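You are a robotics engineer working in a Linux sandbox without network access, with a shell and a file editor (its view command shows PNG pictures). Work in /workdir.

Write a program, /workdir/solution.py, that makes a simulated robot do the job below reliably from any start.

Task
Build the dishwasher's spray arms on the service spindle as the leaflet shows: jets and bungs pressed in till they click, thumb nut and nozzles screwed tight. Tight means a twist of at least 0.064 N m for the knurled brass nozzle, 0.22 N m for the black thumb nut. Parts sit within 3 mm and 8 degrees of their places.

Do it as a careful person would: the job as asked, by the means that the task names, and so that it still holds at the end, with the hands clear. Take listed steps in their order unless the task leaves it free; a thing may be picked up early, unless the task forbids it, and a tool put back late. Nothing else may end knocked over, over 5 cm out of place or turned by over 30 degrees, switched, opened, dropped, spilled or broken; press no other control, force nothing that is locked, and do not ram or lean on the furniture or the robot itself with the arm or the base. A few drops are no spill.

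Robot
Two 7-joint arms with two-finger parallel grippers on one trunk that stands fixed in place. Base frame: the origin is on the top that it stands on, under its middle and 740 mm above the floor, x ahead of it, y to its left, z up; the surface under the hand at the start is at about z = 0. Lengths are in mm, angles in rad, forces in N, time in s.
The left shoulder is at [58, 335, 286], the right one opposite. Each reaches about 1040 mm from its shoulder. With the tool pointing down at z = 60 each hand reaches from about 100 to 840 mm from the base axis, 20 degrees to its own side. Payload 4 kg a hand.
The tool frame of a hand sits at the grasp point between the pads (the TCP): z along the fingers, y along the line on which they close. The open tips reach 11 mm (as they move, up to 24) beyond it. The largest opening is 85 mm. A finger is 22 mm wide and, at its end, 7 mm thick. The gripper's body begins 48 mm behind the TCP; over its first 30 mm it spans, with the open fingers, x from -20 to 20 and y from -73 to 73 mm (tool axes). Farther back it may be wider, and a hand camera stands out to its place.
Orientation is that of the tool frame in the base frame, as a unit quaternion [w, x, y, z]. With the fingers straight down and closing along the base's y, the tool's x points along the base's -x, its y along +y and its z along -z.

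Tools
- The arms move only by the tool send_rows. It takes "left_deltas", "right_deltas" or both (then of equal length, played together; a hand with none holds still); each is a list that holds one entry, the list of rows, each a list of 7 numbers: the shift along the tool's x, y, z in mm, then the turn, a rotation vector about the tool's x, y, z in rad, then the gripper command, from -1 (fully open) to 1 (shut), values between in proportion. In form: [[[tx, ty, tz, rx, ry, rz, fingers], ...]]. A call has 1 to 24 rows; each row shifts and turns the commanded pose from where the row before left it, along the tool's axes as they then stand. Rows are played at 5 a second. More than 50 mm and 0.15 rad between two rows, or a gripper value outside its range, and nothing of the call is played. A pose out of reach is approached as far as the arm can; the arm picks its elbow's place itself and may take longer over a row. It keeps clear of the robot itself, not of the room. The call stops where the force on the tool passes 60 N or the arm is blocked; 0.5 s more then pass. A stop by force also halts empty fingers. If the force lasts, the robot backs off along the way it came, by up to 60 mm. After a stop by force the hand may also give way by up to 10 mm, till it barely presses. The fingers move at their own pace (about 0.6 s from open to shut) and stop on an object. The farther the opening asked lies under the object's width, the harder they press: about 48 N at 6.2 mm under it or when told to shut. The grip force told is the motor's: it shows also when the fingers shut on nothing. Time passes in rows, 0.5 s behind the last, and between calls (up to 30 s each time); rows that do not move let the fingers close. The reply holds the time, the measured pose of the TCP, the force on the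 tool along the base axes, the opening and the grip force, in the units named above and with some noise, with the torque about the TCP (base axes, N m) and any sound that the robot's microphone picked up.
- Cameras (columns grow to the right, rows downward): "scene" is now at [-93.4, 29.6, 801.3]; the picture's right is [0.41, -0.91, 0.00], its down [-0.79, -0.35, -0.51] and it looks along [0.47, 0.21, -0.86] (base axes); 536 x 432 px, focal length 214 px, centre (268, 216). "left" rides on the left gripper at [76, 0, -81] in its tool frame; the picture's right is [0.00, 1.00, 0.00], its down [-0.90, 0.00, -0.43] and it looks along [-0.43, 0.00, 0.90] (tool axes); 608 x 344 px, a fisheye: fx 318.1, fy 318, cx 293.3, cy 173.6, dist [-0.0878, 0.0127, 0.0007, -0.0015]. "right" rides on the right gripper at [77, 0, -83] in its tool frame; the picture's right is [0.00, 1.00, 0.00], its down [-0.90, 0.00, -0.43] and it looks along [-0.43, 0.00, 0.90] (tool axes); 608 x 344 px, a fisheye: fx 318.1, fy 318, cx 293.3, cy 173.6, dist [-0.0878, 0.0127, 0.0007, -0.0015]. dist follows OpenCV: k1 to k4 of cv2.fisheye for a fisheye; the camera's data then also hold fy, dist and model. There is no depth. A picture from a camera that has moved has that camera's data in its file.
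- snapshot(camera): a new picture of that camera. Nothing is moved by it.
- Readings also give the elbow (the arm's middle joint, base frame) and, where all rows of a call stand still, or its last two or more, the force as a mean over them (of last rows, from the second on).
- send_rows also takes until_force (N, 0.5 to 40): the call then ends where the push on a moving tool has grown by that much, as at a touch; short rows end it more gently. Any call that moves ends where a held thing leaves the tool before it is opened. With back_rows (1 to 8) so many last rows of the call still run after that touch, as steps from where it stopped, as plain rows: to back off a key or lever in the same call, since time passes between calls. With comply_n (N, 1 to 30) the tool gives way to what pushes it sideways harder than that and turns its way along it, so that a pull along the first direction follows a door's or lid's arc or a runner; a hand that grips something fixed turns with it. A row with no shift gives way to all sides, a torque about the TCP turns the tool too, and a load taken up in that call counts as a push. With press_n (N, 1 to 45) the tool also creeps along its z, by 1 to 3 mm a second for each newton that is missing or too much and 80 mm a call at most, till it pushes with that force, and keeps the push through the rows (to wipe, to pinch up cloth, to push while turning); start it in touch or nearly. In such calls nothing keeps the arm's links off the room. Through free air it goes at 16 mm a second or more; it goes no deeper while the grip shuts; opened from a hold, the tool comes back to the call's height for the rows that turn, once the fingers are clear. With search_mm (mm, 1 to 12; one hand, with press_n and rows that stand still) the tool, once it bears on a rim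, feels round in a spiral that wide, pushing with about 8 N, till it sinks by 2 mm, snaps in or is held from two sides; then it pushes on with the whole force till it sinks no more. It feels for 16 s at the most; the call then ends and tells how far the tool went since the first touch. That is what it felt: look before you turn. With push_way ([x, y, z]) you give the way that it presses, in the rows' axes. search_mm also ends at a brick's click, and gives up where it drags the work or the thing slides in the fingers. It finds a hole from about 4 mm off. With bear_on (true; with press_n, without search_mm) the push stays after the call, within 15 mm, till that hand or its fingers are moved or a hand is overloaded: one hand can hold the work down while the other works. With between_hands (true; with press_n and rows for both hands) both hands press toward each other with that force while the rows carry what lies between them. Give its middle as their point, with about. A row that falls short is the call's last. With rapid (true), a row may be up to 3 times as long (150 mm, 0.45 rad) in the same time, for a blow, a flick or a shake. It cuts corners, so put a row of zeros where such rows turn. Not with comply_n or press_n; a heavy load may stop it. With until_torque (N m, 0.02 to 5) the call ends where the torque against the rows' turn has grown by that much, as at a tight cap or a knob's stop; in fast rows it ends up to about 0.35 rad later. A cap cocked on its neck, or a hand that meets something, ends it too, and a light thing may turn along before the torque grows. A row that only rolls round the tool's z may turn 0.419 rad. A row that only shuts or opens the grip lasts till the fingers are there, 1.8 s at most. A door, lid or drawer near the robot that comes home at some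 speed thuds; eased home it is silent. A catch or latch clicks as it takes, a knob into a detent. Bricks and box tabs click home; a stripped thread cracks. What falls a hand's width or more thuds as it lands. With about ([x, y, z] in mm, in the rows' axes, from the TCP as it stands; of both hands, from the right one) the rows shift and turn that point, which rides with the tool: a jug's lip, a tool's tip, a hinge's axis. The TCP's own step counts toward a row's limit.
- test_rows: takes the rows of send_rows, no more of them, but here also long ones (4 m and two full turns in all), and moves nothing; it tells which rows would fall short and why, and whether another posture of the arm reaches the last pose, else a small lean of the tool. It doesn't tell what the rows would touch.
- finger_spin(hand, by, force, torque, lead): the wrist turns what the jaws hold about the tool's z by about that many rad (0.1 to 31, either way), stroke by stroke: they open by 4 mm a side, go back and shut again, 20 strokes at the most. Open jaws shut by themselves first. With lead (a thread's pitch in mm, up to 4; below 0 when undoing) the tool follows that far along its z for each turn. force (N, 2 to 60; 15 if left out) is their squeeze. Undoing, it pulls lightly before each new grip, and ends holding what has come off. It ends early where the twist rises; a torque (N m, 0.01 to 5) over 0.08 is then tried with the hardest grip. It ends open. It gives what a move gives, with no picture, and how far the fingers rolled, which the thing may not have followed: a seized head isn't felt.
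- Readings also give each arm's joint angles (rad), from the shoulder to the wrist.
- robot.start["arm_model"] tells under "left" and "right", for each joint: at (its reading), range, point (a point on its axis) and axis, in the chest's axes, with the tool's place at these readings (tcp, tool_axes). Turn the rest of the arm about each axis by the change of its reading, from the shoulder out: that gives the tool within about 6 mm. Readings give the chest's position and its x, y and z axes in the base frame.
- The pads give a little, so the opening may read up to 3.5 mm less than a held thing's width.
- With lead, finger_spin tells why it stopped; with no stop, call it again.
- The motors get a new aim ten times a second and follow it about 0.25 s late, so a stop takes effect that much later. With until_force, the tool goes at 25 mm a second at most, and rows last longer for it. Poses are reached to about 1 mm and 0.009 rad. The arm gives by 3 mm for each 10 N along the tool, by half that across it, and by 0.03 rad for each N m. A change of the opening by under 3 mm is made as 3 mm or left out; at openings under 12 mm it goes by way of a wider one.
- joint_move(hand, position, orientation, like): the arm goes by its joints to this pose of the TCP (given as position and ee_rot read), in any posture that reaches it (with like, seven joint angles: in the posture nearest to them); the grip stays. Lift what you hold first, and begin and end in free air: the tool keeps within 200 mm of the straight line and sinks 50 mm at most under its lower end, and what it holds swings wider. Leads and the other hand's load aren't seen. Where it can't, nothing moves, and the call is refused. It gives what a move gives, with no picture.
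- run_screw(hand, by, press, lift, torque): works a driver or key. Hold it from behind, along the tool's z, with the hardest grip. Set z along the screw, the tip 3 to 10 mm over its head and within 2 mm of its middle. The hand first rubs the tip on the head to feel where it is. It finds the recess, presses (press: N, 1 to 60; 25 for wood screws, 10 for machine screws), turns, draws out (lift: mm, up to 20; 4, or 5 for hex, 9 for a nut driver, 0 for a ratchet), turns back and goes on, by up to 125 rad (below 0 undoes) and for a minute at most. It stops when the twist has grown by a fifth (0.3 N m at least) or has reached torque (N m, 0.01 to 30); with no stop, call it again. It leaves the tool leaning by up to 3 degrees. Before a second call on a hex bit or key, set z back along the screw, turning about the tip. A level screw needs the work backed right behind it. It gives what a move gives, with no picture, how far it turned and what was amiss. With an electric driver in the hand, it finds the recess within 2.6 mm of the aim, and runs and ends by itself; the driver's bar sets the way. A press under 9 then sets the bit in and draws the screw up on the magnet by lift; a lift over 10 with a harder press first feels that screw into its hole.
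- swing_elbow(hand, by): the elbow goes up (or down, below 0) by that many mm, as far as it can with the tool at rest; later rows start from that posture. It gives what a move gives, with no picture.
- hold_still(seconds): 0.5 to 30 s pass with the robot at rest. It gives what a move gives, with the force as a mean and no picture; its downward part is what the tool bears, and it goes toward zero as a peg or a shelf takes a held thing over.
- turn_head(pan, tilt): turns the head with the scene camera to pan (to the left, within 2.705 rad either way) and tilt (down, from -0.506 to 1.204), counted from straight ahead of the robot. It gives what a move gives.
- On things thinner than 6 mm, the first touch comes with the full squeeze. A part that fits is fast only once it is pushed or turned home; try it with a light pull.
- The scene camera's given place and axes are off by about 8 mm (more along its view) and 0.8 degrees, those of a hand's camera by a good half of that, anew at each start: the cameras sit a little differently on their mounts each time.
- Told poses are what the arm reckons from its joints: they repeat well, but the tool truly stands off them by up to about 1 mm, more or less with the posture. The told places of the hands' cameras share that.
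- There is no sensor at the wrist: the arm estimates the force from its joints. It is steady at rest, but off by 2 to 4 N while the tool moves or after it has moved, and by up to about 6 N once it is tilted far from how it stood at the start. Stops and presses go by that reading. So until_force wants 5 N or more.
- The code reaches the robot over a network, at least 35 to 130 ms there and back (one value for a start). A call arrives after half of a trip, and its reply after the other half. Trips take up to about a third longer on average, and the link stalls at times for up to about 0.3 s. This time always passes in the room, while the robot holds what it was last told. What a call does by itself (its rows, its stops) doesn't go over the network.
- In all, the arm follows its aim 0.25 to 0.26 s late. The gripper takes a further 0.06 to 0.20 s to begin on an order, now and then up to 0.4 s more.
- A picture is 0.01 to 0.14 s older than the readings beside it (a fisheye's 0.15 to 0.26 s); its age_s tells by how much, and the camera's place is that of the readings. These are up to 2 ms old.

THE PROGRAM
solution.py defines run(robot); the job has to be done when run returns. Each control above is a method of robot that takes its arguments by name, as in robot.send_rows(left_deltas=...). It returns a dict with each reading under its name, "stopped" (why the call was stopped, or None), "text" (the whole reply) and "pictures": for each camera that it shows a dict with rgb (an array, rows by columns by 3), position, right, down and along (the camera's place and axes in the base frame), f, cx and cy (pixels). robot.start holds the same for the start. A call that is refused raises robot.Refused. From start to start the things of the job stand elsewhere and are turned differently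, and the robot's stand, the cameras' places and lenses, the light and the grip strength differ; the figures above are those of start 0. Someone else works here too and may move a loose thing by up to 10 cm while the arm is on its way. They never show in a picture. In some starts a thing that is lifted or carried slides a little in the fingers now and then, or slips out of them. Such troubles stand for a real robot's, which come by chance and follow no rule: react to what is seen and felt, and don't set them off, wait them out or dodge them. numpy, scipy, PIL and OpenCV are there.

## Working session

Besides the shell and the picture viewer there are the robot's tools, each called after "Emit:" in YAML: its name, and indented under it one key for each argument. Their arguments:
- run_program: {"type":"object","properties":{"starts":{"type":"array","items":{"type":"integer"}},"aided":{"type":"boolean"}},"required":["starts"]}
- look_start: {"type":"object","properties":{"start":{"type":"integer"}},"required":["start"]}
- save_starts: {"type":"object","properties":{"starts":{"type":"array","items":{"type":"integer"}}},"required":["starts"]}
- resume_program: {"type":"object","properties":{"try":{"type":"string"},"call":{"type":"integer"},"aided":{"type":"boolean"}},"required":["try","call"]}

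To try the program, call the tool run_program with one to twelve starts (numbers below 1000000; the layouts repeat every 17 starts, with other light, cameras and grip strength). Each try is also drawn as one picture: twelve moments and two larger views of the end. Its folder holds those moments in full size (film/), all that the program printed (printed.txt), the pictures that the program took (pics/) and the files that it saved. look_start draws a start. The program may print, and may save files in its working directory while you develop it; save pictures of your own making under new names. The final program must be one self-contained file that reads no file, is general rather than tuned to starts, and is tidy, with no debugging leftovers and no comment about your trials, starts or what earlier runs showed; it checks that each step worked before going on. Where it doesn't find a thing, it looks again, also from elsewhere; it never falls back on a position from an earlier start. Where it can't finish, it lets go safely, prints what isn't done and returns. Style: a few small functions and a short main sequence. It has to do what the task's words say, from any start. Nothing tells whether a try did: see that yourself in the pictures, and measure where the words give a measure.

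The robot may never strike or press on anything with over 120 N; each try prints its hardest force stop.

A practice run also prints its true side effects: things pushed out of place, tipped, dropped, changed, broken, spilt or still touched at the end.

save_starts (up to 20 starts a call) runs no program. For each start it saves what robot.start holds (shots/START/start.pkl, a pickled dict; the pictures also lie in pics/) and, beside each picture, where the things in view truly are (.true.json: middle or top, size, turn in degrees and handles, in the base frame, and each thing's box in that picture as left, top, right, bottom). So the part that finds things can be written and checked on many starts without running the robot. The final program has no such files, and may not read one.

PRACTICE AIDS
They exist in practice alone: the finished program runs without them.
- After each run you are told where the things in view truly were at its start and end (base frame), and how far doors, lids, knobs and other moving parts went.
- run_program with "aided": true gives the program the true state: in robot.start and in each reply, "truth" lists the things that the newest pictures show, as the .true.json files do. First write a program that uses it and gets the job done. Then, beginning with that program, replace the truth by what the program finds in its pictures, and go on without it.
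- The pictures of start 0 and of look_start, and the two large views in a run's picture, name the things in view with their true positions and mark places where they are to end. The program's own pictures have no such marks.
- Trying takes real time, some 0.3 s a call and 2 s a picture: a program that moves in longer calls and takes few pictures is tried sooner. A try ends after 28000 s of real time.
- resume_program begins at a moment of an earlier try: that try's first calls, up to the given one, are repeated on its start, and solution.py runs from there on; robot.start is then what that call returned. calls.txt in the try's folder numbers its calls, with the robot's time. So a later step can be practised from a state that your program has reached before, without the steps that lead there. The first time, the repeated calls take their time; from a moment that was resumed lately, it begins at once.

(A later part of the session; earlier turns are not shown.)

View /workdir/tmp/ends050a.png

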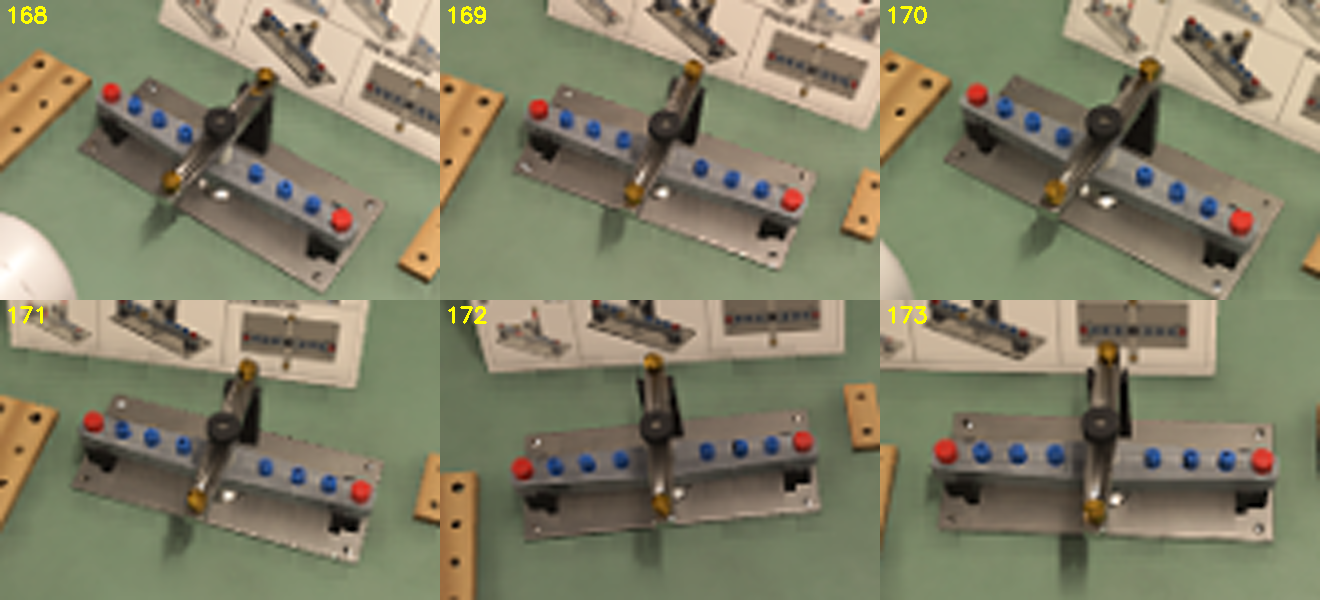

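View /workdir/tmp/ends050b.png

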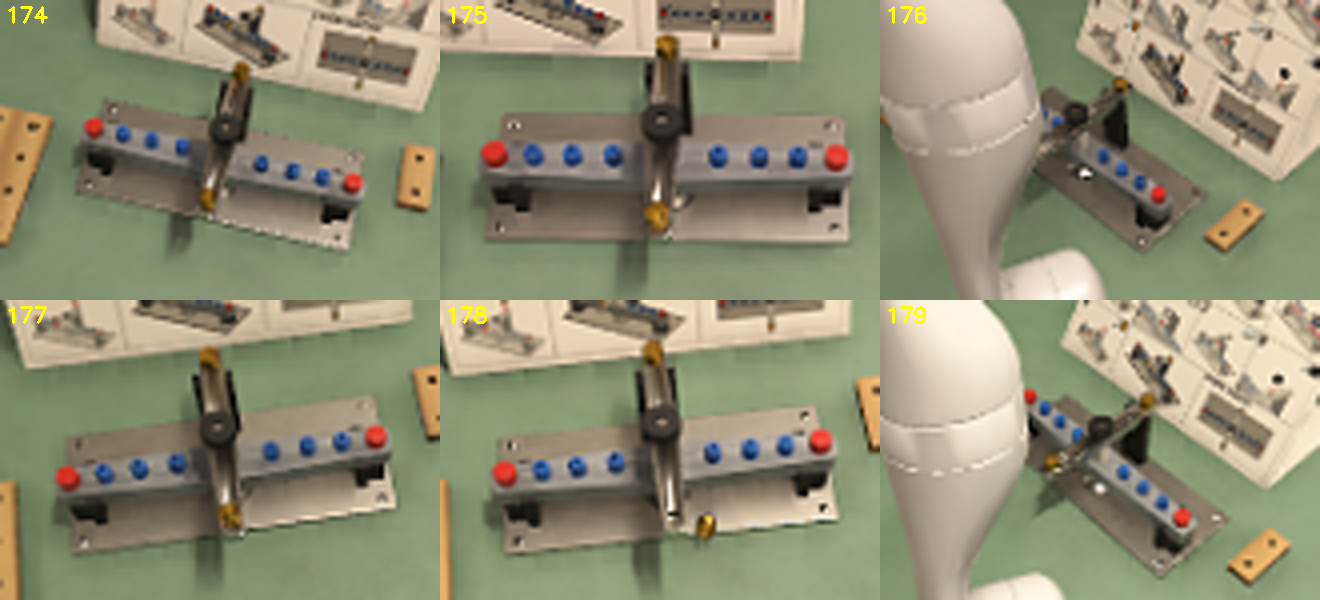

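```bash
cd /workdir
wc -l src/*; cat src/h_steps.py
```

```text
  122 src/a_geom.py
  223 src/b_arm.py
  125 src/b_kinds.py
  159 src/c_scene.py
  182 src/d_vision.py
  252 src/e_find.py
  308 src/f_plan.py
  201 src/g_look.py
  401 src/h_steps.py
 1973 total


# ---------------------------------------------------------------- handling

def come_over(scene, way, height):
    """Brings the hand to a height above the end of a descent."""
    arm = way.arm
    scene.use(arm)
    depth = scene.leeway(arm, way.top) if arm.load else 0
    if not scene.travel(arm, shift(z=-depth) @ way.top, arm.raised(way.joints, -depth) if depth else way.joints):
        raise Setback(f"no free way for the {arm.side} arm")
    if not arm.load:
        arm.asked = way.opening
    if not arm.glide(shift(*way.aside + UP * height) @ way.pose, 25):
        raise Setback("something is in the hand's way")


def rise(arm, height=TRAVEL):
    """Takes the hand up into free air, the way that it came."""
    if arm.way_out is not None:
        pose, arm.way_out = arm.way_out, None
        arm.glide(shift(z=2) @ pose, 5)
    tips = apply(arm.pose, UP * reach(arm.opening))[2]
    if tips < height - 5:
        arm.nudge(UP * 12, 6)
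        arm.nudge(UP * max(height - tips - 12, 0), 25)


def reach_round(arm, pose, aside, step=4):
    """Brings the hand down, and then in from aside, to a pose; tells whether it got there."""
    if arm.lower(shift(*aside) @ pose) > 4.5:
        return False
    if arm.reply["stopped"]:
        arm.nudge(UP)
    if aside.any():
        arm.way_out = shift(*aside) @ pose
        arm.glide(pose, step, until_force=8)
    return np.linalg.norm((arm.pose - pose)[:3, 3]) < 5


def take(scene, carry):
    way, thing, grip = carry.take, carry.thing, carry.grip
    arm, hold, hand = way.arm, inv(thing.pose) @ way.pose, hand_balls(round(way.opening))
    come_over(scene, way, HOVER)
    if not grip.give:
        close_look(scene, arm, thing)
    pose = thing.pose @ hold
    if thing.astray and np.linalg.norm((pose - way.pose)[:3, 3]) > 7 and scene.gap(carried(pose, hand), thing) < -1:
        raise Setback(f"the {thing.kind.name} has moved on")
    thing.views, thing.sure, thing.astray, thing.gone = (), False, False, True
    arm.glide(shift(*way.aside + UP * (thing.kind.height + 6)) @ pose, 15)
    least = 0.8 * min(thing.kind.width, grip.width - grip.give)
    if not (reach_round(arm, pose, way.aside) and arm.close_on(grip.width, least)):
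        scene.misses.append(pose)
        arm.fingers(way.opening)
        raise Setback(f"the fingers missed the {thing.kind.name}")
    if not thing.kind.round:
        arm.fingers(0)
    arm.load_up(thing, grip.pose, way)
    thing.gone = False
    rise(arm, TRAVEL - scene.leeway(arm, way.top))


def let_go(arm, opening):
    if arm.load:
        arm.unload()
    arm.fingers(opening)
    rise(arm)


def hand_over(scene, carry):
    """Passes a spray arm from one hand to the other, which turns it over."""
    giver, taker, thing, width = carry.take.arm, carry.leave.arm, carry.thing, carry.grip.width
    grip = counter_grip(thing.kind, giver.grip)
    offer, wait = plan_meeting(scene, giver, taker, inv(giver.grip) @ grip)
    offered = scene.travel(giver, *offer)
    thing.pose, thing.gone = giver.pose @ inv(giver.grip), True
    if not (offered and scene.travel(taker, *wait)):
        raise Setback("the hands find no way to each other")
    taker.fingers(width + 20)
    caught = taker.glide(thing.pose @ grip, 10, until_force=12) and taker.close_on(width, 0.8 * width)
    if caught:
        taker.fingers(0)
        taker.load_up(giver.unload(), grip, carry.leave)
    free = giver if caught else taker
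    free.fingers(width + 20)
    free.glide(free.pose @ shift(z=-STANDOFF), 15)
    if not caught:
        raise Setback(f"the other hand missed the {thing.kind.name}")


def put_down(scene, leave):
    """Leaves the held thing on the bench."""
    arm, thing = leave.arm, leave.arm.load
    come_over(scene, leave, 18)
    pose = shift(*leave.aside) @ leave.pose
    arm.lower(shift(z=-1) @ pose)
    if abs(pose[2, 1]) > 0.5:
        arm.way_out, thing.gone = arm.pose @ shift(z=-25), True
    let_go(arm, leave.opening)
    thing.pose = pose @ inv(arm.grip)


def feel_in(arm, goal):
    """Feels for the hole that the held part bears beside, and sets it straight again; tells whether it went in."""
    sank = "sank" in (arm.press(12, search_mm=7)["stopped"] or "")
    if angle(arm.pose[:3, 1], goal[:3, 1]) + angle(arm.pose[:3, 2], goal[:3, 2]) > 1.5:
        arm.glide(shift(*((arm.pose - goal) @ inv(arm.grip))[:3, 3]) @ goal)
    return sank


def wiggle(arm, hub, swings):
    """Turns a spray arm to and fro on the spindle; tells whether it dropped between the stand's cheeks."""
    pivot, height = apply(inv(arm.pose), hub), arm.pose[2, 3]
    for degrees in swings:
        count = max(round(1.4 * abs(degrees)), 8)
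        arm.press(6, [[0, 0, 0, *np.radians(degrees) / count * arm.pose[2, :3]]] * count, about=pivot.tolist())
        if height - arm.pose[2, 3] > 3:
            return True
    return False


def work_down(arm, seat, goal, depth, above):
    """Brings a part from so far above a goal down to it, so deep below the rim, feeling its way wherever it catches."""
    limit = min(depth - 4, 5)
    while above > limit:
        found = feel_in(arm, goal)
        if not found and seat.cheeks and 5 < arm.pose[2, 3] - goal[2, 3] < 18:
            found = wiggle(arm, (arm.pose @ inv(arm.grip))[:3, 3], (1, -2, 3.5, -5))
        before, above = above, arm.lower(shift(z=goal[2, 3] - 2 - arm.pose[2, 3]) @ arm.pose) - 2
        limit = min(depth - (0 if found else 2), 5)
        if above > max(limit, before - 5):
            raise Setback(f"the {seat.kind.name} does not go down")


def regrip(seat):
    """Has a part put back and taken anew, unless that was done twice already."""
    if seat.slides < 2:
        seat.slides += 1
        raise Setback(f"the {seat.kind.name} has slid in the fingers")


def bring_in(scene, carry, seat):
    """Takes the held part onto the spindle or into its hole."""
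    arm, goal, depth = carry.leave.arm, carry.leave.pose, seat.rim - seat.lowest(carry.grip)
    come_over(scene, carry.leave, depth + 10)
    if seat.in_arm and has_slid(scene, arm):
        regrip(seat)
    arm.fingers(0)
    above = arm.lower(shift(z=-2) @ goal) - 2
    if above > depth + 4.5:
        regrip(seat)
    work_down(arm, seat, goal, depth, above)


def fell_in(carry):
    """Feels whether a part that slipped out right over its seat has landed there."""
    way, width = carry.leave, carry.grip.width
    arm = way.arm
    if not carry.thing.gone or np.linalg.norm((arm.pose - way.pose)[:2, 3]) > 10:
        return False
    arm.fingers(way.opening)
    there = arm.glide(shift(z=arm.pose[2, 3] - way.pose[2, 3]) @ way.pose) and arm.lower(way.pose) < 3
    there = there and arm.close_on(width, width - 2.5)
    arm.fingers(way.opening)
    return there


def insert(scene, carry, seat):
    """Leaves the held part on the spindle or in its hole."""
    seat.clicks, seat.turned = scene.clicks, 0
    try:
        bring_in(scene, carry, seat)
    except Setback:
        if not fell_in(carry):
            raise
    seat.part, carry.thing.loose, carry.thing.gone = carry.thing, False, False
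    let_go(carry.leave.arm, carry.leave.opening)
    seat.part.pose = seat.pose(scene.stand, seat.rest)


def descent_on(scene, part, grip, x=0, sweep=0):
    """The best descent on a seated part, so far from its axis; with sweep, the hand needs room to turn either way."""
    ways = [descent(scene, arm, part.pose @ shift(x) @ turn("z", a) @ grip.pose, grip, part)
            for arm, a in product(scene.ready, range(0, 360, 10 if part.kind.round else 90))]
    for way in filter(None, ways):
        way.cost += 0.7 * way.arm.parked
        if sweep:
            swept = [way.pose @ turn("z", a) for a in np.linspace(-sweep, sweep, sweep // 8)]
            way.cost += max(4 - scene.gap(carried(swept, hand_balls(round(way.opening))), part), 0)
    if not any(ways):
        raise Setback(f"no hand gets at the {part.kind.name}")
    return cheapest(ways)


def clear_seat(scene, seat):
    """Picks up a part that has missed its seat, if it still lies there, to be put back on the bench."""
    kind, part, grip = seat.kind, seat.part, upright_grip(seat.kind)
    seat.part, part.loose, part.gone = None, True, True
    empty_hands(scene)
    way = descent_on(scene, part, replace(grip, width=kind.width + 22))
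    arm, leave = way.arm, plan_leaving(scene, way, part, grip, seat)
    come_over(scene, way, kind.height + 4)
    if leave and arm.lower(way.pose) < 3 and arm.close_on(2 * kind.span, 0.6 * kind.width):
        arm.load_up(part, grip.pose, leave)
    else:
        arm.fingers(way.opening)


def bed_in(scene, seat):
    """Feels whether a spray arm lies between the stand's cheeks, and wipes it to and fro if it rides on one."""
    way = descent_on(scene, seat.part, Grip(pinch(0, 0, PAD, seat.kind.height), 0), seat.cheeks)
    arm, below = way.arm, shift(z=-6) @ way.pose
    come_over(scene, way, 25)
    above = arm.lower(below) - 6
    for swing in (6, -12, 15, -17):
        if above > 4:
            wiggle(arm, seat.part.middle, [swing])
            above = arm.lower(shift(z=below[2, 3] - arm.pose[2, 3]) @ arm.pose) - 6
    rise(arm)
    if above > 4:
        raise Setback(f"the {seat.kind.name} does not lie between the cheeks")
    if above < -4.5:
        raise Misplaced(f"the {seat.kind.name} is not on the spindle")


def press_home(scene, seat):
    """Presses on a part's head with shut fingers till it clicks."""
    way = descent_on(scene, seat.part, Grip(pinch(0, 0, PAD, seat.kind.height), 0))
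    arm = way.arm
    come_over(scene, way, 10)
    if abs(arm.lower(shift(z=-6) @ way.pose) - 5.5) > 4.5 and scene.clicks == seat.clicks:
        raise Misplaced(f"the {seat.kind.name} does not stand in its hole")
    for force in (25, 35, 45):
        if scene.clicks == seat.clicks or force == 25:
            arm.press(force, np.zeros((8, 6)))
    for _ in range(6):
        if scene.clicks == seat.clicks and arm.force[2] < 53:
            arm.nudge(arm.force * [0.1, 0.1, 0] - UP * 1.5, 0.8)
    rise(arm)
    if scene.clicks == seat.clicks:
        raise Setback(f"the {seat.kind.name} does not click")


def screw_tight(scene, seat):
    """Turns a part down its thread till the twist rises."""
    kind = seat.kind
    way = descent_on(scene, seat.part, upright_grip(kind), sweep=180)
    arm, whole = way.arm, 2 * np.pi * (seat.rest - seat.home) / seat.lead
    come_over(scene, way, kind.height + 4)
    if arm.lower(way.pose) > 3:
        raise Misplaced(f"the {kind.name} stands askew")
    arm.fingers(0)
    if not -3 < arm.opening - kind.width < 1.2:
        arm.fingers(way.opening)
        raise Misplaced(f"the {kind.name} is not on its thread")
    tight, limit = False, seat.turned + 1.4 * whole
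    for _ in range(8):
        if not tight and seat.turned < limit:
            reply = arm.do("finger_spin", hand=arm.side, by=25, force=15, lead=seat.lead, torque=seat.twist)
            rolled = reply.get("fingers rolled", 0)
            seat.turned += rolled
            tight = "twist" in (reply["stopped"] or "") and rolled < 2
    arm.fingers(way.opening)
    rise(arm)
    if not tight and seat.turned > 2.5 * whole:
        raise Misplaced(f"the {kind.name} does not take its thread")
    if not tight or seat.turned < 0.7 * whole:
        raise Setback(f"the {kind.name} does not screw tight")


# ---------------------------------------------------------------- the job

TRIES = 12


def rake_out(scene, thing):
    """Pushes a part out from under the wash arm with the rinse arm, as long as that is loose."""
    for rake in scene.things:
        carry = rake.kind is RINSE_ARM and rake.loose and rake.pose[2, 2] > 0.99 and plan_raking(scene, thing, rake)
        if carry:
            take(scene, carry)
            come_over(scene, carry.leave, 25)
            reach_round(carry.leave.arm, carry.leave.pose, carry.leave.aside, 2)
            nose = apply(carry.leave.arm.pose @ inv(carry.grip.pose), [-RINSE_ARM.size[0] / 2 - thing.kind.span, 0, 0])
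            thing.pose = shift(*(nose - thing.middle)[:2]) @ thing.pose


def move_aside(scene, things, seat):
    """Takes one of some things to the free bench, if need be from closer and closer to the clutter."""
    for margin, thing in product((CELL / 2, 0, -CELL / 2, -CELL), things):
        scene.margin = margin
        carry = plan_moving(scene, thing, seat)
        scene.margin = CELL / 2
        if carry:
            take(scene, carry)
            thing.gone = leans(thing.kind, thing.pose)
            if carry.leave.arm is not carry.take.arm:
                hand_over(scene, carry)
            return put_down(scene, carry.leave)
    for thing in things:
        thing.gone, thing.views = True, ()
    inmost = max(things, key=lambda thing: scene.stand.inside(thing.middle))
    if seat.kind.round and scene.stand.inside(inmost.middle) > 0:
        rake_out(scene, inmost)
    raise Setback(f"no hand gets at the {seat.kind.name}")


def empty_hands(scene):
    """Lifts the hands into free air, and puts back what they hold."""
    for arm in scene.arms:
        rise(arm)
        if arm.load:
            thing = arm.load
            put_down(scene, arm.origin)
            thing.gone = True


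def recover(scene):
    """Gets the hands empty and finds again what has gone astray."""
    empty_hands(scene)
    scene.lost += [thing for thing in scene.things if thing.gone]
    scene.things = [thing for thing in scene.things if not thing.gone]
    while scene.lost:
        seek(scene, scene.lost[0])
        scene.lost.pop(0)


def persist(scene, seat, step):
    """Does a step, and after a setback tries it again."""
    for scene.setbacks in range(TRIES):
        try:
            recover(scene)
            return step(scene, seat)
        except Setback as setback:
            if scene.setbacks == TRIES - 1:
                raise
            print(f"Trying again, as {setback}.")


def urgent(scene, thing):
    """A part that fell comes first, unless that has led nowhere."""
    return thing.astray and scene.setbacks < 5


def clear_stand(scene, seat):
    """Moves the parts of a kind off the stand, before the spray arms cover them, and lays those down that fell."""
    for thing in sorted(scene.things, key=lambda thing: not thing.astray):
        if thing.loose and thing.kind is seat.kind and (scene.stand.inside(thing.middle) > 0 or urgent(scene, thing)):
            move_aside(scene, [thing], seat)


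def fit_part(scene, seat):
    for _ in range(3):
        if seat.part is None:
            things = [thing for thing in scene.things if thing.loose and thing.kind is seat.kind]
            things = [thing for thing in things if urgent(scene, thing)] or things
            carry = plan_building(scene, seat, things)
            if carry:
                take(scene, carry)
                insert(scene, carry, seat)
            else:
                move_aside(scene, things, seat)
                recover(scene)
    if seat.part is None:
        raise Setback(f"the {seat.kind.name} cannot be brought to its place")
    try:
        if seat.home < seat.rest:
            (screw_tight if seat.lead else press_home)(scene, seat)
        elif seat.cheeks:
            bed_in(scene, seat)
    except Misplaced:
        clear_seat(scene, seat)
        raise
    seat.part.pose = seat.pose(scene.stand, seat.home)


def withdraw(scene):
    """Lets go of all and draws the hands back."""
    with suppress(Setback):
        empty_hands(scene)
    for arm in scene.arms:
        with suppress(Setback):
            if arm.load:
                arm.lower(shift(z=-arm.pose[2, 3]) @ arm.pose)
                let_go(arm, arm.opening + 14)
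            scene.park(arm)


def run(robot):
    scene, todo = Scene([Arm(robot, "left"), Arm(robot, "right")]), leaflet()
    try:
        survey(scene)
        for seat in {seat.kind: seat for seat in todo}.values():
            persist(scene, seat, clear_stand)
        while todo:
            persist(scene, todo[0], fit_part)
            todo.pop(0)
    except Setback as setback:
        print(f"Stopped, as {setback}. Not done:", ", ".join(seat.kind.name for seat in todo))
    withdraw(scene)
```

```bash
cd /workdir && cat tmp/rp.py; ls runs/050_start178/pics | wc -l; ls runs/050_start178/pics | head -5; tail -5 runs/050_start178/calls.txt | cut -c1-200
```

```text
# rebuilds views and the surveyed scene from the pics/ folder of a run without dev logging
import sys,json,glob,re; sys.path.insert(0,'/workdir'); sys.path.insert(0,'/workdir/tmp')
from off import *
from p1 import park,setq,R
CAM=frame([76,0,-82],np.transpose([[0,1,0],[-.9,0,-.43],[-.43,0,.9]]))
def replay(run,tsurvey=None):
    calls=[l.split() for l in open(f'/workdir/runs/{run}/calls.txt')]
    snaps=[(int(c[0]),float(c[1])) for c in calls if c[3]=='snapshot']
    fs=sorted((f for f in glob.glob(f'/workdir/runs/{run}/pics/*.json') if not f.split('/')[-1].startswith('000')),key=lambda f:int(f.split('/')[-1].split('_')[0]))
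    stubs={k:Stub(k) for k in('left','right')}; meta={}
    for (n,t),f in zip(snaps,fs): meta[int(f.split('/')[-1].split('_')[0])]=(n,t,f,json.load(open(f)))
    def view(k):
        n,t,f,j=meta[k]; a=stubs[f.split('_')[-1][:-5]]; pic=dict(j,rgb=cv2.imread(f[:-4]+'png')[:,:,::-1].copy())
        a.pose=frame(j['position'],np.transpose([j[x] for x in('right','down','along')]))@inv(CAM); a.opening=85 if j['position'][2]>172 else 41
        v=View(a,pic); v.rgb=pic['rgb']; v.k=k; v.t=t; return v
    ks=[]
    for k in meta:
        if meta[k][3]['position'][2]<200: break
        ks.append(k)
    V=[view(k) for k in ks]
    arms=[Arm(R,'left'),Arm(R,'right')]; sc=Scene(arms); find_stand(sc,[v for v in V if v.mount[2,3]>400])
    for a in arms:
        mine=[v for v in V if v.arm.side==a.side]
        if len(mine)>3:
            sc.stand.pose=fit(PLATE,sc.stand.pose,{v:v.share('grey') for v in mine},(12,8,5,3,2,1.5,1.5),.02 if sc.ready else 50,.01,.01,stubs[a.side]); sc.ready.append(a)
    sc.set_clutter(clutter(V,sc.things))
    for v in V: v.hide(sc.fixtures)
    for kind,count in STOCK.items(): sc.things+=detect(sc,kind,count,V,sc.stand.middle,np.inf)
    sc.set_clutter(clutter(V,sc.things))
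    return sc,view,meta
def built(sc,upto):
    for seat in leaflet()[:upto]:
        t=next(t for t in sc.things if t.kind is seat.kind and t.loose); t.loose=False; t.pose=seat.pose(sc.stand,seat.home)
def th(t): return '%s %s tilt %.1f roll %.1f pitch %.1f hd %.1f score %.2f'%(t.kind.name,t.middle,angle(t.pose[:3,2],UP),np.degrees(np.arctan2(t.pose[2,1],t.pose[2,2])),np.degrees(np.arcsin(t.pose[2,0])),heading(t.pose[:3,0]),t.score)
156
000_left.json
000_left.png
000_right.json
000_right.png
000_scene.json
638 1767.6 s joint_move
639 1768.3 s send_rows
640 1768.7 s snapshot
641 1796.7 s joint_move
642 1799.7 s joint_move
```

```bash
cd /workdir && cat src/b_kinds.py src/c_scene.py src/f_plan.py
```

```text
# ---------------------------------------------------------------- the things of the job

@dataclass(eq=False)
class Kind:
    """A shape: convex pieces for the cameras, solids for the planner."""
    name: str
    colour: str
    pieces: list
    solids: list
    round: bool
    hold: float = 0     # how far above its foot the finger tips take it
    leans: tuple = ()   # the tilts at which it may rest aslant

    def __post_init__(self):
        corners = np.vstack(self.pieces)
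        low, high = corners.min(0), corners.max(0)
        self.size, self.middle = high - low, (low + high) / 2
        _, self.width, self.height = self.size
        self.balls = fill(*zip(low, high), min(high - low) / 2)
        self.span = np.linalg.norm(high - low) / 2


@dataclass(eq=False)
class Thing:
    kind: Kind
    pose: np.ndarray
    loose: bool = True
    views: tuple = ()       # the pictures taken since it came to lie here
    score: float = 1        # how clearly they showed it
    gone: bool = False      # it has to be looked for
    sure: bool = False      # it was looked for, and found where it had been
    astray: bool = False    # it is round and was found elsewhere, so it may not be at rest

    @property
    def middle(self):
        return apply(self.pose, self.kind.middle)

    @property
    def solids(self):
        return placed(self.pose, self.kind.solids)

    def inside(self, point):
        """How far within a flat thing's outline a point lies."""
        return (self.kind.size / 2 - np.abs(apply(inv(self.pose), point)))[:2].min()


def turned(name, colour, hold, *pieces, leans=()):
    """A round part; each piece is a list of (height, radius)."""
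    corners = [np.vstack([circle(r, 24) + UP * z for z, r in piece]) for piece in pieces]
    solids = [rod(max(r for _, r in piece), (piece[0][0], piece[-1][0])) for piece in pieces]
    return Kind(name, colour, corners, solids, True, hold, leans)


def slab(name, colour, height, *quarter, hold=0, leans=()):
    """A flat thing, from the corners of a quarter of its outline."""
    mirrored = product(quarter, (1.0, -1.0), (1.0, -1.0), (0, height))
    corners = np.array([(x * i, y * j, z) for (x, y), i, j, z in mirrored])
    return Kind(name, colour, [corners], [box(*zip(corners.min(0), corners.max(0)))], False, hold, leans)


RING = turned("bearing ring", "white", 1.5, [(0, 17), (9, 17)])
SLEEVE = turned("spacer sleeve", "white", 12, [(0, 12.5), (30, 12.5)])
NUT = turned("thumb nut", "black", 4, [(0, 11.3), (4.5, 11.3)], [(4.5, 12), (7, 17), (18, 17)])
JET = turned("jet", "blue", 9.5, [(0, 3), (1.5, 4.4), (8, 4.4)], [(8, 8), (19.3, 8), (23.4, 6)])
BUNG = turned("bung", "red", 10.5, [(0, 5), (1.5, 6.4), (9, 6.4)], [(9, 10.5), (22, 10.5)], leans=(61,))
NOZZLE = turned("nozzle", "brass", 9, [(0, 2.6), (1.2, 3.8), (7, 3.8)], [(7, 9.4), (19.5, 9.4), (25, 4)],
                leans=(46, 135))
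WASH_ARM = slab("wash arm", "grey", 22, (0, 20.5), (157, 14), (162, 10), hold=4, leans=(45, -45))
RINSE_ARM = slab("rinse arm", "grey", 14, (0, 13.5), (96, 9.8), (100, 6), hold=1.5, leans=(45, -45))
JET_HOLES, BUNG_HOLES, NOZZLE_HOLES = (45, -45, 80, -80, 113, -113), (146, -146), (83, -83)     # along the arms
BIG_BLOCK = slab("big block", "wood", 14, (87.5, 41.5))
SMALL_BLOCK = slab("small block", "wood", 14, (42, 18))

PLATE = slab("stand", "grey", 8, (67.5, 162))
PLATE.pieces[0][:, 2] *= 0.8    # its bevelled edge shows a little below its top
SPINDLE = shift(-17.5)    # the spindle's foot in the plate's frame
PLATE.solids += placed(SPINDLE, [
    rod(22, (0, 20)), rod(15.5, (0, 28)), rod(6, (0, 118)), box((61, 73), (-18.5, 18.5), (0, 89)),
    *[s for j in (1, -1) for s in (box((61, 73), (j * 11.5, j * 18.5), (0, 100)),
                                   box((-16, 16), (j * 124, j * 154), (0, 37)),
                                   box((-23, 23), (j * 124, j * 136), (0, 51)))]])


@dataclass
class Seat:
    """A part's place on the spindle, with the heights that its foot passes on the way there."""
    kind: Kind
    rim: float          # it meets the spindle or its hole
    rest: float         # it sinks no farther by itself
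    home: float         # it is pressed or screwed home
    x: float = 0
    y: float = 0
    heading: float = 0
    cheeks: float = 0   # how far out the stand keeps it from turning
    lead: float = 0     # of its thread
    twist: float = 0    # N m to tighten it with, well above what counts as tight
    part: Thing = None
    clicks: int = 0     # how many had been heard before the part came
    turned: float = 0   # rad
    slides: int = 0

    @property
    def in_arm(self):
        """The place is a hole in a spray arm."""
        return bool(self.x or self.y)

    def lowest(self, grip):
        """How low the part's foot gets while it is held."""
        return max(self.rest, self.rim + SKIM - grip.free_foot) if self.in_arm else self.rest

    def pose(self, stand, height):
        return stand.pose @ SPINDLE @ shift(self.x, self.y, height) @ turn("z", self.heading)


def leaflet():
    return [Seat(RING, 118, 28, 28),
            Seat(WASH_ARM, 118, 37, 37, heading=90, cheeks=130),
            *[Seat(JET, 59, 52, 51, y=y) for y in JET_HOLES],
            *[Seat(BUNG, 59, 56, 50, y=y) for y in BUNG_HOLES],
            Seat(SLEEVE, 118, 59, 59),
            Seat(RINSE_ARM, 118, 89, 89, cheeks=67),
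            Seat(NUT, 118, 112, 103, lead=1.5, twist=0.4),
            *[Seat(NOZZLE, 103, 99, 96, x=x, lead=1, twist=0.15) for x in NOZZLE_HOLES]]


# ---------------------------------------------------------------- the room to move in

CELL = 8.0
CORNER = np.array([-140.0, -900.0, 0.0])
FLOOR = CORNER + CELL * np.stack(np.meshgrid(np.arange(130), np.arange(255), [0], indexing="ij"), -1)[:, :, 0]
TALLEST = 275       # nothing on the bench is taller than the leaflet
ROBOT = [rod(75, (0, 900))] + [s for y in (330, -330) for s in placed(shift(60, y), [rod(62, (0, 345))])]
ROUGH = np.vstack([fill((-22, 22), (-72, 72), (-90, 24), 22), fill((-60, 102), (-24, 24), (-126, -74), 24),
                   HAND[HAND[:, 3] > 20]])


def bulk(arm):
    """The hand and its load, roughly, as balls in the tool's frame."""
    return ROUGH if arm.load is None else np.vstack([ROUGH, carried(inv(arm.grip), arm.load.kind.balls)])


def skirtings(start, end):
    """Lines between two places in the stand's frame that pass over less of its plate than the straight one."""
    def risk(line):
        return sum(np.linalg.norm(b - a) * (1 + 4 * (np.abs(np.linspace(a, b, 20)) < half + 20).all(1).mean())
                   for a, b in zip(line, line[1:]))

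    half, lines = PLATE.size[:2] / 2, []
    for x, y in (half + 40) * list(product((1, -1), repeat=2)):
        for gate in (x, end[1]), (end[0], y):
            lines += [np.array([start, *corners, gate, end]) for corners in ([], [(x, y)], [(-x, y), (x, y)])]
    lines = {round(risk(line)): line for line in lines}
    return [lines[value] for value in sorted(lines) if value < 0.9 * risk([start, end])]


class Scene:
    """Known things as solids, and all else that stands on the bench as a field of distances."""

    def __init__(self, arms):
        self.arms, self.ready, self.things, self.lost, self.stand = arms, [], [], [], None
        self.margin, self.setbacks, self.dice = CELL / 2, 0, np.random.default_rng(0)
        self.misses = []    # the tool poses at which the fingers did not get their part
        self.set_clutter(np.full(FLOOR.shape[:2], TALLEST))

    def set_clutter(self, heights):
        self.heights = heights
        self.room = ndimage.distance_transform_edt(np.arange(0, TALLEST + 110, CELL) >= heights[..., None], CELL)

    @property
    def clicks(self):
        return sum(arm.clicks for arm in self.arms)

    def other(self, arm):
        return self.arms[arm is self.arms[0]]

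    def whim(self):
        """A random amount that grows with the setbacks of a step, so that it is not tried the same way again."""
        return self.dice.uniform(0, max(self.setbacks - 1, 0))

    @property
    def fixtures(self):
        """What stands up from the stand."""
        return [s for thing in self.things if thing.kind.hold and not thing.loose for s in thing.solids] + (
            self.stand.solids[1:] if self.stand else [])

    def gap(self, balls, skip=None, more=()):
        balls = balls.reshape(-1, 4)
        room = ndimage.map_coordinates(self.room, (balls[:, :3] - CORNER).T / CELL, order=1, mode="nearest")
        solids = [s for thing in self.things if thing is not skip for s in thing.solids]
        return min((np.minimum(room - self.margin, balls[:, 2]) - balls[:, 3]).min(),
                   clearance(balls, [*solids, *ROBOT, *more]))

    def path_gap(self, arm, path):
        """The least gap of arm, hand and load along straight lines between sets of joint angles."""
        q = np.vstack([np.linspace(a, b, int(np.abs(b - a).max() / 0.08) + 2) for a, b in zip(path, path[1:])])
        balls = np.vstack([carried(arm.forward(q)[2], bulk(arm)).reshape(-1, 4), arm.link_balls(q).reshape(-1, 4)])
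        return self.gap(balls, arm.load, self.other(arm).solids())

    def leeway(self, arm, top):
        """How far under a pose a load can be carried in free air: what is carried low does not fall far."""
        need = min(22, self.gap(carried(top, bulk(arm)), arm.load) - 1)
        for depth in range(0, 250, 10):
            balls = carried(shift(z=-depth - 10) @ top, bulk(arm))
            if self.gap(balls, arm.load) < need or (balls[:, 2] - balls[:, 3]).min() < 40:
                return depth
        return 0

    def detours(self, arm, start, goal):
        """Postures on ways round the stand: a part that falls on it may roll under the spray arms."""
        ends = apply(inv(self.stand.pose), arm.forward([start, goal])[2][:, :3, 3])
        for line in skirtings(*ends[:, :2])[:5]:
            line = np.vstack([line[:1], *(np.linspace(a, b, int(np.linalg.norm(b - a) / 200) + 2)[1:]
                                          for a, b in zip(line, line[1:]))])
            line = apply(self.stand.pose, np.insert(line, 2, 0, 1))[:, :2]
            along = np.linalg.norm(np.diff(line, axis=0), axis=1).cumsum()
            vias = start + np.outer(along[:-1] / along[-1], goal - start)
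            vias = [arm.raised(via, 0, point - pose[:2, 3])
                    for via, point, pose in zip(vias, line[1:], arm.forward(vias)[2])]
            if np.abs(arm.forward(vias)[2][:, :2, 3] - line[1:-1]).max() < 1:
                yield vias

    def low_paths(self, arm, start, vias, goal):
        """Ways through some postures, each raised or sunk; the low ones come first."""
        lifts = [260 - pose[2, 3] - self.leeway(arm, shift(z=260 - pose[2, 3]) @ pose) for pose in arm.forward(vias)[2]]
        for more in sorted(product((0, 30, 70), repeat=3), key=sum):
            yield [start, *map(arm.raised, vias, lifts + np.interp(np.linspace(0, 2, len(vias)), range(3), more)), goal]

    def paths(self, arm, start, goal):
        """Ways from one set of joint angles to another, those with the least harm from a slip first."""
        if arm.load and arm.load.kind.round:
            for vias in self.detours(arm, start, goal):
                yield from self.low_paths(arm, start, vias, goal)
        if arm.load:
            yield from self.low_paths(arm, start, np.linspace(start, goal, 5)[1:-1], goal)
        yield [start, goal]
        for height in (80, 160, 260):
            yield [start, arm.raised((start + goal) / 2, height), goal]
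            yield [start, arm.raised(start, height), arm.raised(goal, height), goal]
        for spread in np.linspace(0.2, 0.9, 150):
            via = np.clip((start + goal) / 2 + self.dice.normal(0, spread, 7), arm.low + 0.2, arm.high - 0.2)
            yield [start, arm.raised(start, 160), via, arm.raised(goal, 160), goal]
        for share, bend in product((1, 0.5, 0), (1.2, 0.7)):    # by way of a raised posture, turned to the front
            yield [start, *([q[0] * share, 0.1, q[2] * share, bend, *q[4:]] for q in (start, goal)), goal]

    def route(self, arm, goal):
        """A free way for an arm to some joint angles, or None."""
        need = min(22 if arm.load is None else 16, *(self.path_gap(arm, [q, q]) - 3 for q in (arm.joints, goal)))
        best, widest = None, 3
        for path in map(np.array, self.paths(arm, arm.joints, goal)):
            gap = self.path_gap(arm, path)
            if gap > need:
                return path
            if gap > widest:
                best, widest = path, gap
        return best

    def travel(self, arm, pose, joints):
        """Takes the tool through free air to a pose; tells whether there was a way."""
        path = self.route(arm, joints)
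        if path is None:
            arm.nudge(UP * 50 * (arm.pose[2, 3] < TALLEST), 25)
            return False
        for a, b in zip(path, path[1:-1]):
            arm.swing(a, b)
        arm.swing(*path[-2:], pose)
        return True

    def visit(self, arm, poses):
        """Goes to the handiest of some poses; tells whether there was one."""
        gap = partial(self.gap, skip=arm.load, more=self.other(arm).solids())
        plans = [(*arm.posture([pose], arm.joints, gap), pose) for pose in poses if gap(carried(pose, ROUGH)) > 15]
        plans.sort(key=lambda plan: plan[1] + self.whim())
        return any(self.travel(arm, pose, joints) for joints, _, pose in plans[:3] if joints is not None)

    def use(self, arm):
        """Makes room for one arm."""
        self.park(self.other(arm))

    def park(self, arm):
        if not arm.parked:
            if not self.visit(arm, [shift(*arm.rest) @ turn("z", a) @ CAMERA_AHEAD for a in range(0, 360, 30)]):
                raise Setback(f"the {arm.side} arm cannot draw back")


# ---------------------------------------------------------------- planning

TRAVEL = 155    # the height of the finger tips on their way from one place to the next
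HOVER = 45      # how far above a grip the hand looks at the thing
STANDOFF = 130  # how far from a held thing the other hand begins to reach for it
SKIM = 1.3      # the finger tips' distance from what a thing lies on
SIDES = np.eye(4), turn("z", 180)   # the two ways round of a grip


@dataclass
class Grip:
    pose: np.ndarray    # of the tool in the thing's frame
    width: float
    cost: float = 0
    entry: float = 0    # how far the hand comes in from the side, to reach under something
    lays: bool = False  # it serves to lay a part down that stands on its head
    give: float = 0     # how much narrower the thing may get by turning between the fingers

    @property
    def free_foot(self):
        """How far the thing's foot stands out below the fingers."""
        return apply(self.pose, [[x, 0, reach(self.width)] for x in (-PAD, PAD)])[:, 2].min()


@dataclass
class Descent:
    """How an arm brings its hand straight down to a pose."""
    arm: Arm
    pose: np.ndarray
    top: np.ndarray
    joints: np.ndarray
    opening: float
    cost: float
    aside: np.ndarray   # from the pose to where the hand comes down


def cheapest(options):
    return min(filter(None, options), key=lambda option: option.cost, default=None)


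def pinch(width, tilt, x, z):
    """The tool leaning by tilt from z towards x, with the lower corner of the finger tips at (x, z)."""
    return shift(x, 0, z) @ turn("y", tilt) @ DOWN @ shift(PAD, 0, -reach(width))


def aliases(kind, pose):
    """The poses in which a thing looks the same."""
    if stance(kind, pose) or not kind.round:
        return [pose @ turn("z", a) for a in range(0, 360, 10 if kind.round else 180)]
    return [pose] if len(kind.pieces) > 1 else [pose, pose @ turned_over(kind)]


def upright_grip(kind):
    return Grip(pinch(kind.width, 0, PAD, kind.hold), kind.width)


def building_grips(kind, up):
    """Grips that leave the foot of a part in some stance free."""
    width = kind.width
    if not kind.round:
        return [Grip(pinch(width, tilt, x + PAD, kind.hold), width, abs(x) / 60 + abs(tilt) / 40)
                for tilt, x in product((0, 20, 35), (-70, -40, -25, 25, 40, 70)) if up == 1]
    if up == 1:
        return [upright_grip(kind)] + [
            Grip(pinch(width, tilt, x, kind.hold) @ side, width, tilt / 50)
            for (tilt, x), side in product(((18, 7), (32, 4), (45, 3)), SIDES)]
    return [Grip(pinch(width, tilt, 2 * PAD * np.cos(np.radians(tilt)) - width / 2 + SKIM, z), width, 0.5 * (z < 8))
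            for tilt, z in ((58, 5.5), (65, 5.5), (69, 8.5), (74, 8.5), (80, 8.5)) if up == 0]


def standing_grips(kind, end, height):
    """Grips from above and from ever farther aside, at a height over the end that a round part stands on."""
    slants = (0, PAD, 0), (32, 4, 25), (45, 3, 50), (58, 0, 50), (70, -2, 50)
    return [Grip(end @ pinch(kind.width, tilt, x, height) @ side, kind.width, 2 + tilt / 50, entry)
            for (tilt, x, entry), side in product(slants, SIDES)]


def roll_of(pose):
    """How far a spray arm is rolled about its length."""
    return np.degrees(np.arctan2(abs(pose[2, 1]), pose[2, 2]))


def rolled_grips(kind, pose):
    """Grips from straight above on a spray arm that does not lie on its underside."""
    attitude, aslant = settled(kind, "x", roll_of(pose)), leans(kind, pose)
    _, width, height = np.ptp(apply(attitude, kind.pieces[0]), axis=0)
    tips, give = (3, width - kind.height) if aslant else (height - 12, 0)
    return [Grip(inv(attitude) @ pinch(width, 0, x + PAD, tips) @ side, width, abs(x) / 30, give=give)
            for x, side in product((20, -20, 40, -40, 70, -70, 85, -85), SIDES)]


def moving_grips(kind, pose):
    """Grips that only serve to take a part somewhere else."""
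    up = stance(kind, pose)
    if not kind.round:
        return building_grips(kind, up) or rolled_grips(kind, pose)
    if up == 1:
        return building_grips(kind, up) + standing_grips(kind, np.eye(4), kind.height / 2)
    if up == -1:
        laying = pinch(kind.width, 135, SKIM - kind.width / 2, kind.height - 17)
        grips = [Grip(laying @ side, kind.width, lays=True) for side in SIDES]
        return grips + standing_grips(kind, turned_over(kind), 5)
    corners, grips = np.vstack(kind.pieces), []
    slants = (0, 11), (0, 16), (10, 9), (15, 16), (20, 6), (30, 4), (40, 2), (55, 0), (68, -2), (78, -3)
    for a, (tilt, x), side in product(range(0, 360, 15), slants, SIDES):
        ground = shift(-kind.width / 2, 0, 0.55 * kind.height) @ turn("y", 90) @ turn("z", a)
        across = apply(inv(ground), corners)[:, 1]
        width = np.ptp(across)
        for roll in (0, 12, -12) if tilt < 20 else (0,):
            axle = ground @ shift(0, across.min() + width / 2, kind.width / 2) @ turn("x", roll)
            grips.append(Grip(axle @ pinch(width, tilt, x, SKIM + abs(roll) / 3 - kind.width / 2) @ side, width,
                              tilt / 50 + (x > PAD) / 2 + abs(roll) / 10 + 1.5 * (a % 90 > 0) + 0.7 * (a % 180 > 0),
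                              entry=50 * (tilt > 50)))
    return grips


def alike(a, b):
    """Tells whether two tool poses put the fingers in about the same place."""
    return np.linalg.norm((a - b)[:3, 3]) < 6 and a[:3, 2] @ b[:3, 2] > 0.99 and abs(a[:3, 1] @ b[:3, 1]) > 0.98


def descent(scene, arm, pose, grip, thing=None, near=None):
    """How an arm gets its fingers round a thing for a grip at a pose, in a posture near some joint angles, or None."""
    near = arm.joints if near is None else near
    gap, aside = partial(scene.gap, skip=thing), unit(pose[:3, 2] * [-1, -1, 0]) * grip.entry
    foot = shift(*aside) @ pose
    top = shift(z=max(TRAVEL - apply(pose, UP * reach(grip.width))[2], 60)) @ foot
    way = [top, shift(z=HOVER) @ foot, pose]
    if not np.isfinite(arm.posture(way, near)[1]):
        return None
    for spare in (14, 7) if grip.width else (0,):
        hand = hand_balls(round(grip.width + spare))
        if gap(carried([shift(*aside * i / 5) @ pose for i in range(5 if grip.entry else 1)], hand)) < 0.2:
            continue
        room = gap(carried([shift(z=h) @ foot for h in (4, 12, 25, 45, 70, 100)], hand))
        if room > (4 if spare > 7 else 1.2):
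            joints, effort = arm.posture(way, near, gap)
            cost = grip.cost + effort + 0.4 * max(5 - room, 0) + 0.4 * (spare == 7) + scene.whim()
            cost += 2 * sum(alike(pose, miss) for miss in scene.misses)
            return None if joints is None else Descent(arm, pose, top, joints, grip.width + spare, cost, aside)
    return None


def descent_to(scene, arm, grip, kind, pose, thing=None, near=None):
    """The best descent that puts a grip on a thing at a pose."""
    return cheapest(descent(scene, arm, alias @ grip.pose, grip, thing, near) for alias in aliases(kind, pose))


@dataclass
class Carry:
    thing: Thing
    grip: Grip
    take: Descent
    leave: Descent

    @property
    def cost(self):
        return self.take.cost + self.leave.cost + 0.7 * self.take.arm.parked


def seatings(scene, seat, up):
    """For a part in some stance: the grips with which it can be seated, each with its descent."""
    return [(grip, descent_to(scene, arm, grip, seat.kind, seat.pose(scene.stand, seat.lowest(grip))))
            for arm, grip in product(scene.ready, building_grips(seat.kind, up))]


def best_carry(scene, thing, pose, options):
    """The best way to take a thing from a pose to one of some descents, each with its grip, or None."""
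    best = None
    for grip, leave in sorted((option for option in options if option[1]), key=lambda option: option[1].cost):
        if best is None or leave.cost + grip.cost < best.cost:
            take = descent_to(scene, leave.arm, grip, thing.kind, pose, thing, leave.joints)
            best = cheapest([best, take and Carry(thing, grip, take, leave)])
    return best


def plan_building(scene, seat, things):
    """The best way to take one of some things straight to a seat, or None."""
    stances = {thing: stance(seat.kind, thing.pose) for thing in things if not leans(seat.kind, thing.pose)}
    options = {up: seatings(scene, seat, up) for up in set(stances.values())}
    return cheapest(best_carry(scene, thing, thing.pose, options[up]) for thing, up in stances.items())


def free_grounds(scene, arm, thing):
    """For each free place on the bench, roomy ones first, the ways in which a thing could be turned there."""
    kind, y = thing.kind, scene.stand.middle[1]
    places = np.array(list(product(range(180 if kind.round else 120, 521, 30), y + np.arange(-390, 391, 30), [0])))
    effort = (np.abs(np.linalg.norm((places - arm.shoulder)[:, :2], axis=1) - 430)
              + 0.4 * np.linalg.norm(places - thing.middle, axis=1))
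    headings = range(0, 360, 360 if kind.round and stance(kind, thing.pose) == 1 else 30)
    for x_spare, y_spare in (40, 40), (10, 25):
        x_half, y_half = kind.span + x_spare, (kind.span if kind.round else kind.width / 2) + y_spare
        footprint = fill((-x_half, x_half), (-y_half, y_half), (3, 19), 8)
        for place in places[effort.argsort()]:
            grounds = [shift(*place) @ turn("z", a) for a in headings]
            grounds = [ground for ground in grounds if scene.gap(carried(ground, footprint), thing) > 2]
            if grounds:
                yield grounds


def leaving_attitudes(kind, pose, grip):
    """How a part is let go, and how it is taken up later; a spray arm on its edge is leant till it falls flat."""
    up = stance(kind, pose)
    if not kind.round:
        return settled(kind, "x", roll_of(pose) if leans(kind, pose) else 45 * (up == 0)), np.eye(4)
    if up == 0 or grip.lays:
        return [settled(kind, "y", -90)] * 2
    return np.eye(4) if up == 1 else turned_over(kind), np.eye(4)


def counter_grip(kind, grip):
    """The other hand's grip on a spray arm, from its other face."""
    return turn("z", 180) @ turned_over(kind) @ grip


def plan_leaving(scene, take, thing, grip, seat):
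    """The best descent that leaves a thing on the free bench, such that it can be taken from there to a seat.

    A spray arm that lies upside down is left there by the other hand.
    """
    kind, arm, near = thing.kind, take.arm, take.joints
    if stance(kind, thing.pose) == -1 and not kind.round:
        arm, near, grip = scene.other(arm), None, replace(grip, pose=counter_grip(kind, grip.pose))
    first, later = leaving_attitudes(kind, thing.pose, grip)
    options = seatings(scene, seat, stance(kind, later))
    places = list(islice(free_grounds(scene, arm, thing), 90))
    for grounds in places[::max(len(places) // 30, 1)]:
        leaves = []
        for ground in grounds:
            leave = descent_to(scene, arm, grip, kind, ground @ first, thing, near)
            onward = leave and best_carry(scene, thing, ground @ later, options)
            if onward:
                leave.cost += onward.cost
                leaves.append(leave)
        if leaves:
            return cheapest(leaves)
    return None


def openness(scene, point):
    """How far a place on the bench is from the wash arm and the stand's edges, told up to 30 mm."""
    column = np.array([[*point[:2], z, 0] for z in (15, 48)])
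    return min(clearance(column, scene.fixtures), 2 * abs(scene.stand.inside(point)))


def lanes(scene, thing, rake):
    """Level strokes by which the end of a rake pushes a part into the open: last pose, length and cost."""
    radius, balls = thing.kind.width / 2, rake.kind.balls
    for a, offset in product(range(0, 360, 10), (0, 5, -5)):
        lane = shift(*thing.middle[:2], 13.5) @ turn("z", a)
        track = apply(lane, np.outer(np.arange(0, 130, 5), [-1, 0, 0])) + UP * (radius - 5.5)
        room = np.round([openness(scene, point) for point in track])
        steps = room[2:].argmax() + 2
        if room[steps] < 15 or clearance(np.insert(track[:steps], 3, radius, 1), scene.fixtures) < -3:
            continue
        last = lane @ shift(rake.kind.size[0] / 2 + radius - 5 * steps, offset)
        for length in 5 * steps + np.array([15, 35, 60, 90]):
            down = carried([last @ shift(length, 0, z) for z in range(0, 120, 10)], balls)
            along = carried([last @ shift(x) for x in np.linspace(0, length, 5)], balls)
            if scene.gap(down, rake) > 3 and clearance(along, scene.fixtures) > 1:
                yield last, length, length / 30 + abs(offset) / 3 + (30 - room[steps]) / 5
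                break


def plan_raking(scene, thing, rake):
    """The best way to push a part out from under the wash arm with the rinse arm, or None."""
    kind, options = rake.kind, []
    grips = [Grip(pinch(kind.width, tilt, 70 + PAD, kind.hold) @ side, kind.width)
             for tilt, side in product((5, 25), SIDES)]
    for last, length, cost in sorted(lanes(scene, thing, rake), key=lambda lane: lane[2])[:20]:
        options += [(grip, descent(scene, arm, last @ grip.pose, replace(grip, entry=length, cost=cost), rake))
                    for grip, arm in product(grips, scene.ready)]
    return best_carry(scene, rake, rake.pose, options)


def plan_meeting(scene, giver, taker, across):
    """Where one hand holds its load out to the other, which comes in from across: both tool poses and postures."""
    gap, plans = partial(scene.gap, skip=giver.load), []
    for x, y, z, a, roll in product((300, 400, 500), (0, 120, -120), (200, 280, 360), (0, 30, -30), range(0, 360, 90)):
        pose = shift(x, y, z) @ turn("z", a) @ turn("x", 90 * np.sign(giver.shoulder[1])) @ turn("z", roll)
        ways = [pose, pose @ shift(z=-STANDOFF)], [pose @ across @ shift(z=-STANDOFF), pose @ across]
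        if min(gap(carried(way, bulk(arm))) for way, arm in zip(ways, (giver, taker))) > 20:
            first, effort = giver.posture(ways[0], giver.joints, gap)
            second, more = taker.posture(ways[1], taker.joints, gap)
            plans.append((effort + more + z / 100 + scene.whim(), (pose, first), (ways[1][0], second)))
    cost, *plan = min(plans, key=lambda plan: plan[0], default=[np.inf])
    if not np.isfinite(cost):
        raise Setback("the hands find no place to meet")
    return plan


def plan_moving(scene, thing, seat):
    """A way to move a thing to where it is easier to take, or None."""
    takes = []
    for grip in sorted(moving_grips(thing.kind, thing.pose), key=lambda grip: grip.cost):
        if len(takes) > 11 and grip.cost > min(cost for cost, _, _ in takes):
            break
        for arm in scene.ready:
            take = descent_to(scene, arm, grip, thing.kind, thing.pose, thing)
            if take:
                takes.append((take.cost + 0.7 * arm.parked, grip, take))
    for _, grip, take in sorted(takes, key=lambda option: option[0])[:12]:
        leave = plan_leaving(scene, take, thing, replace(grip, entry=0), seat)
        if leave:
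            return Carry(thing, grip, take, leave)
    return None
```

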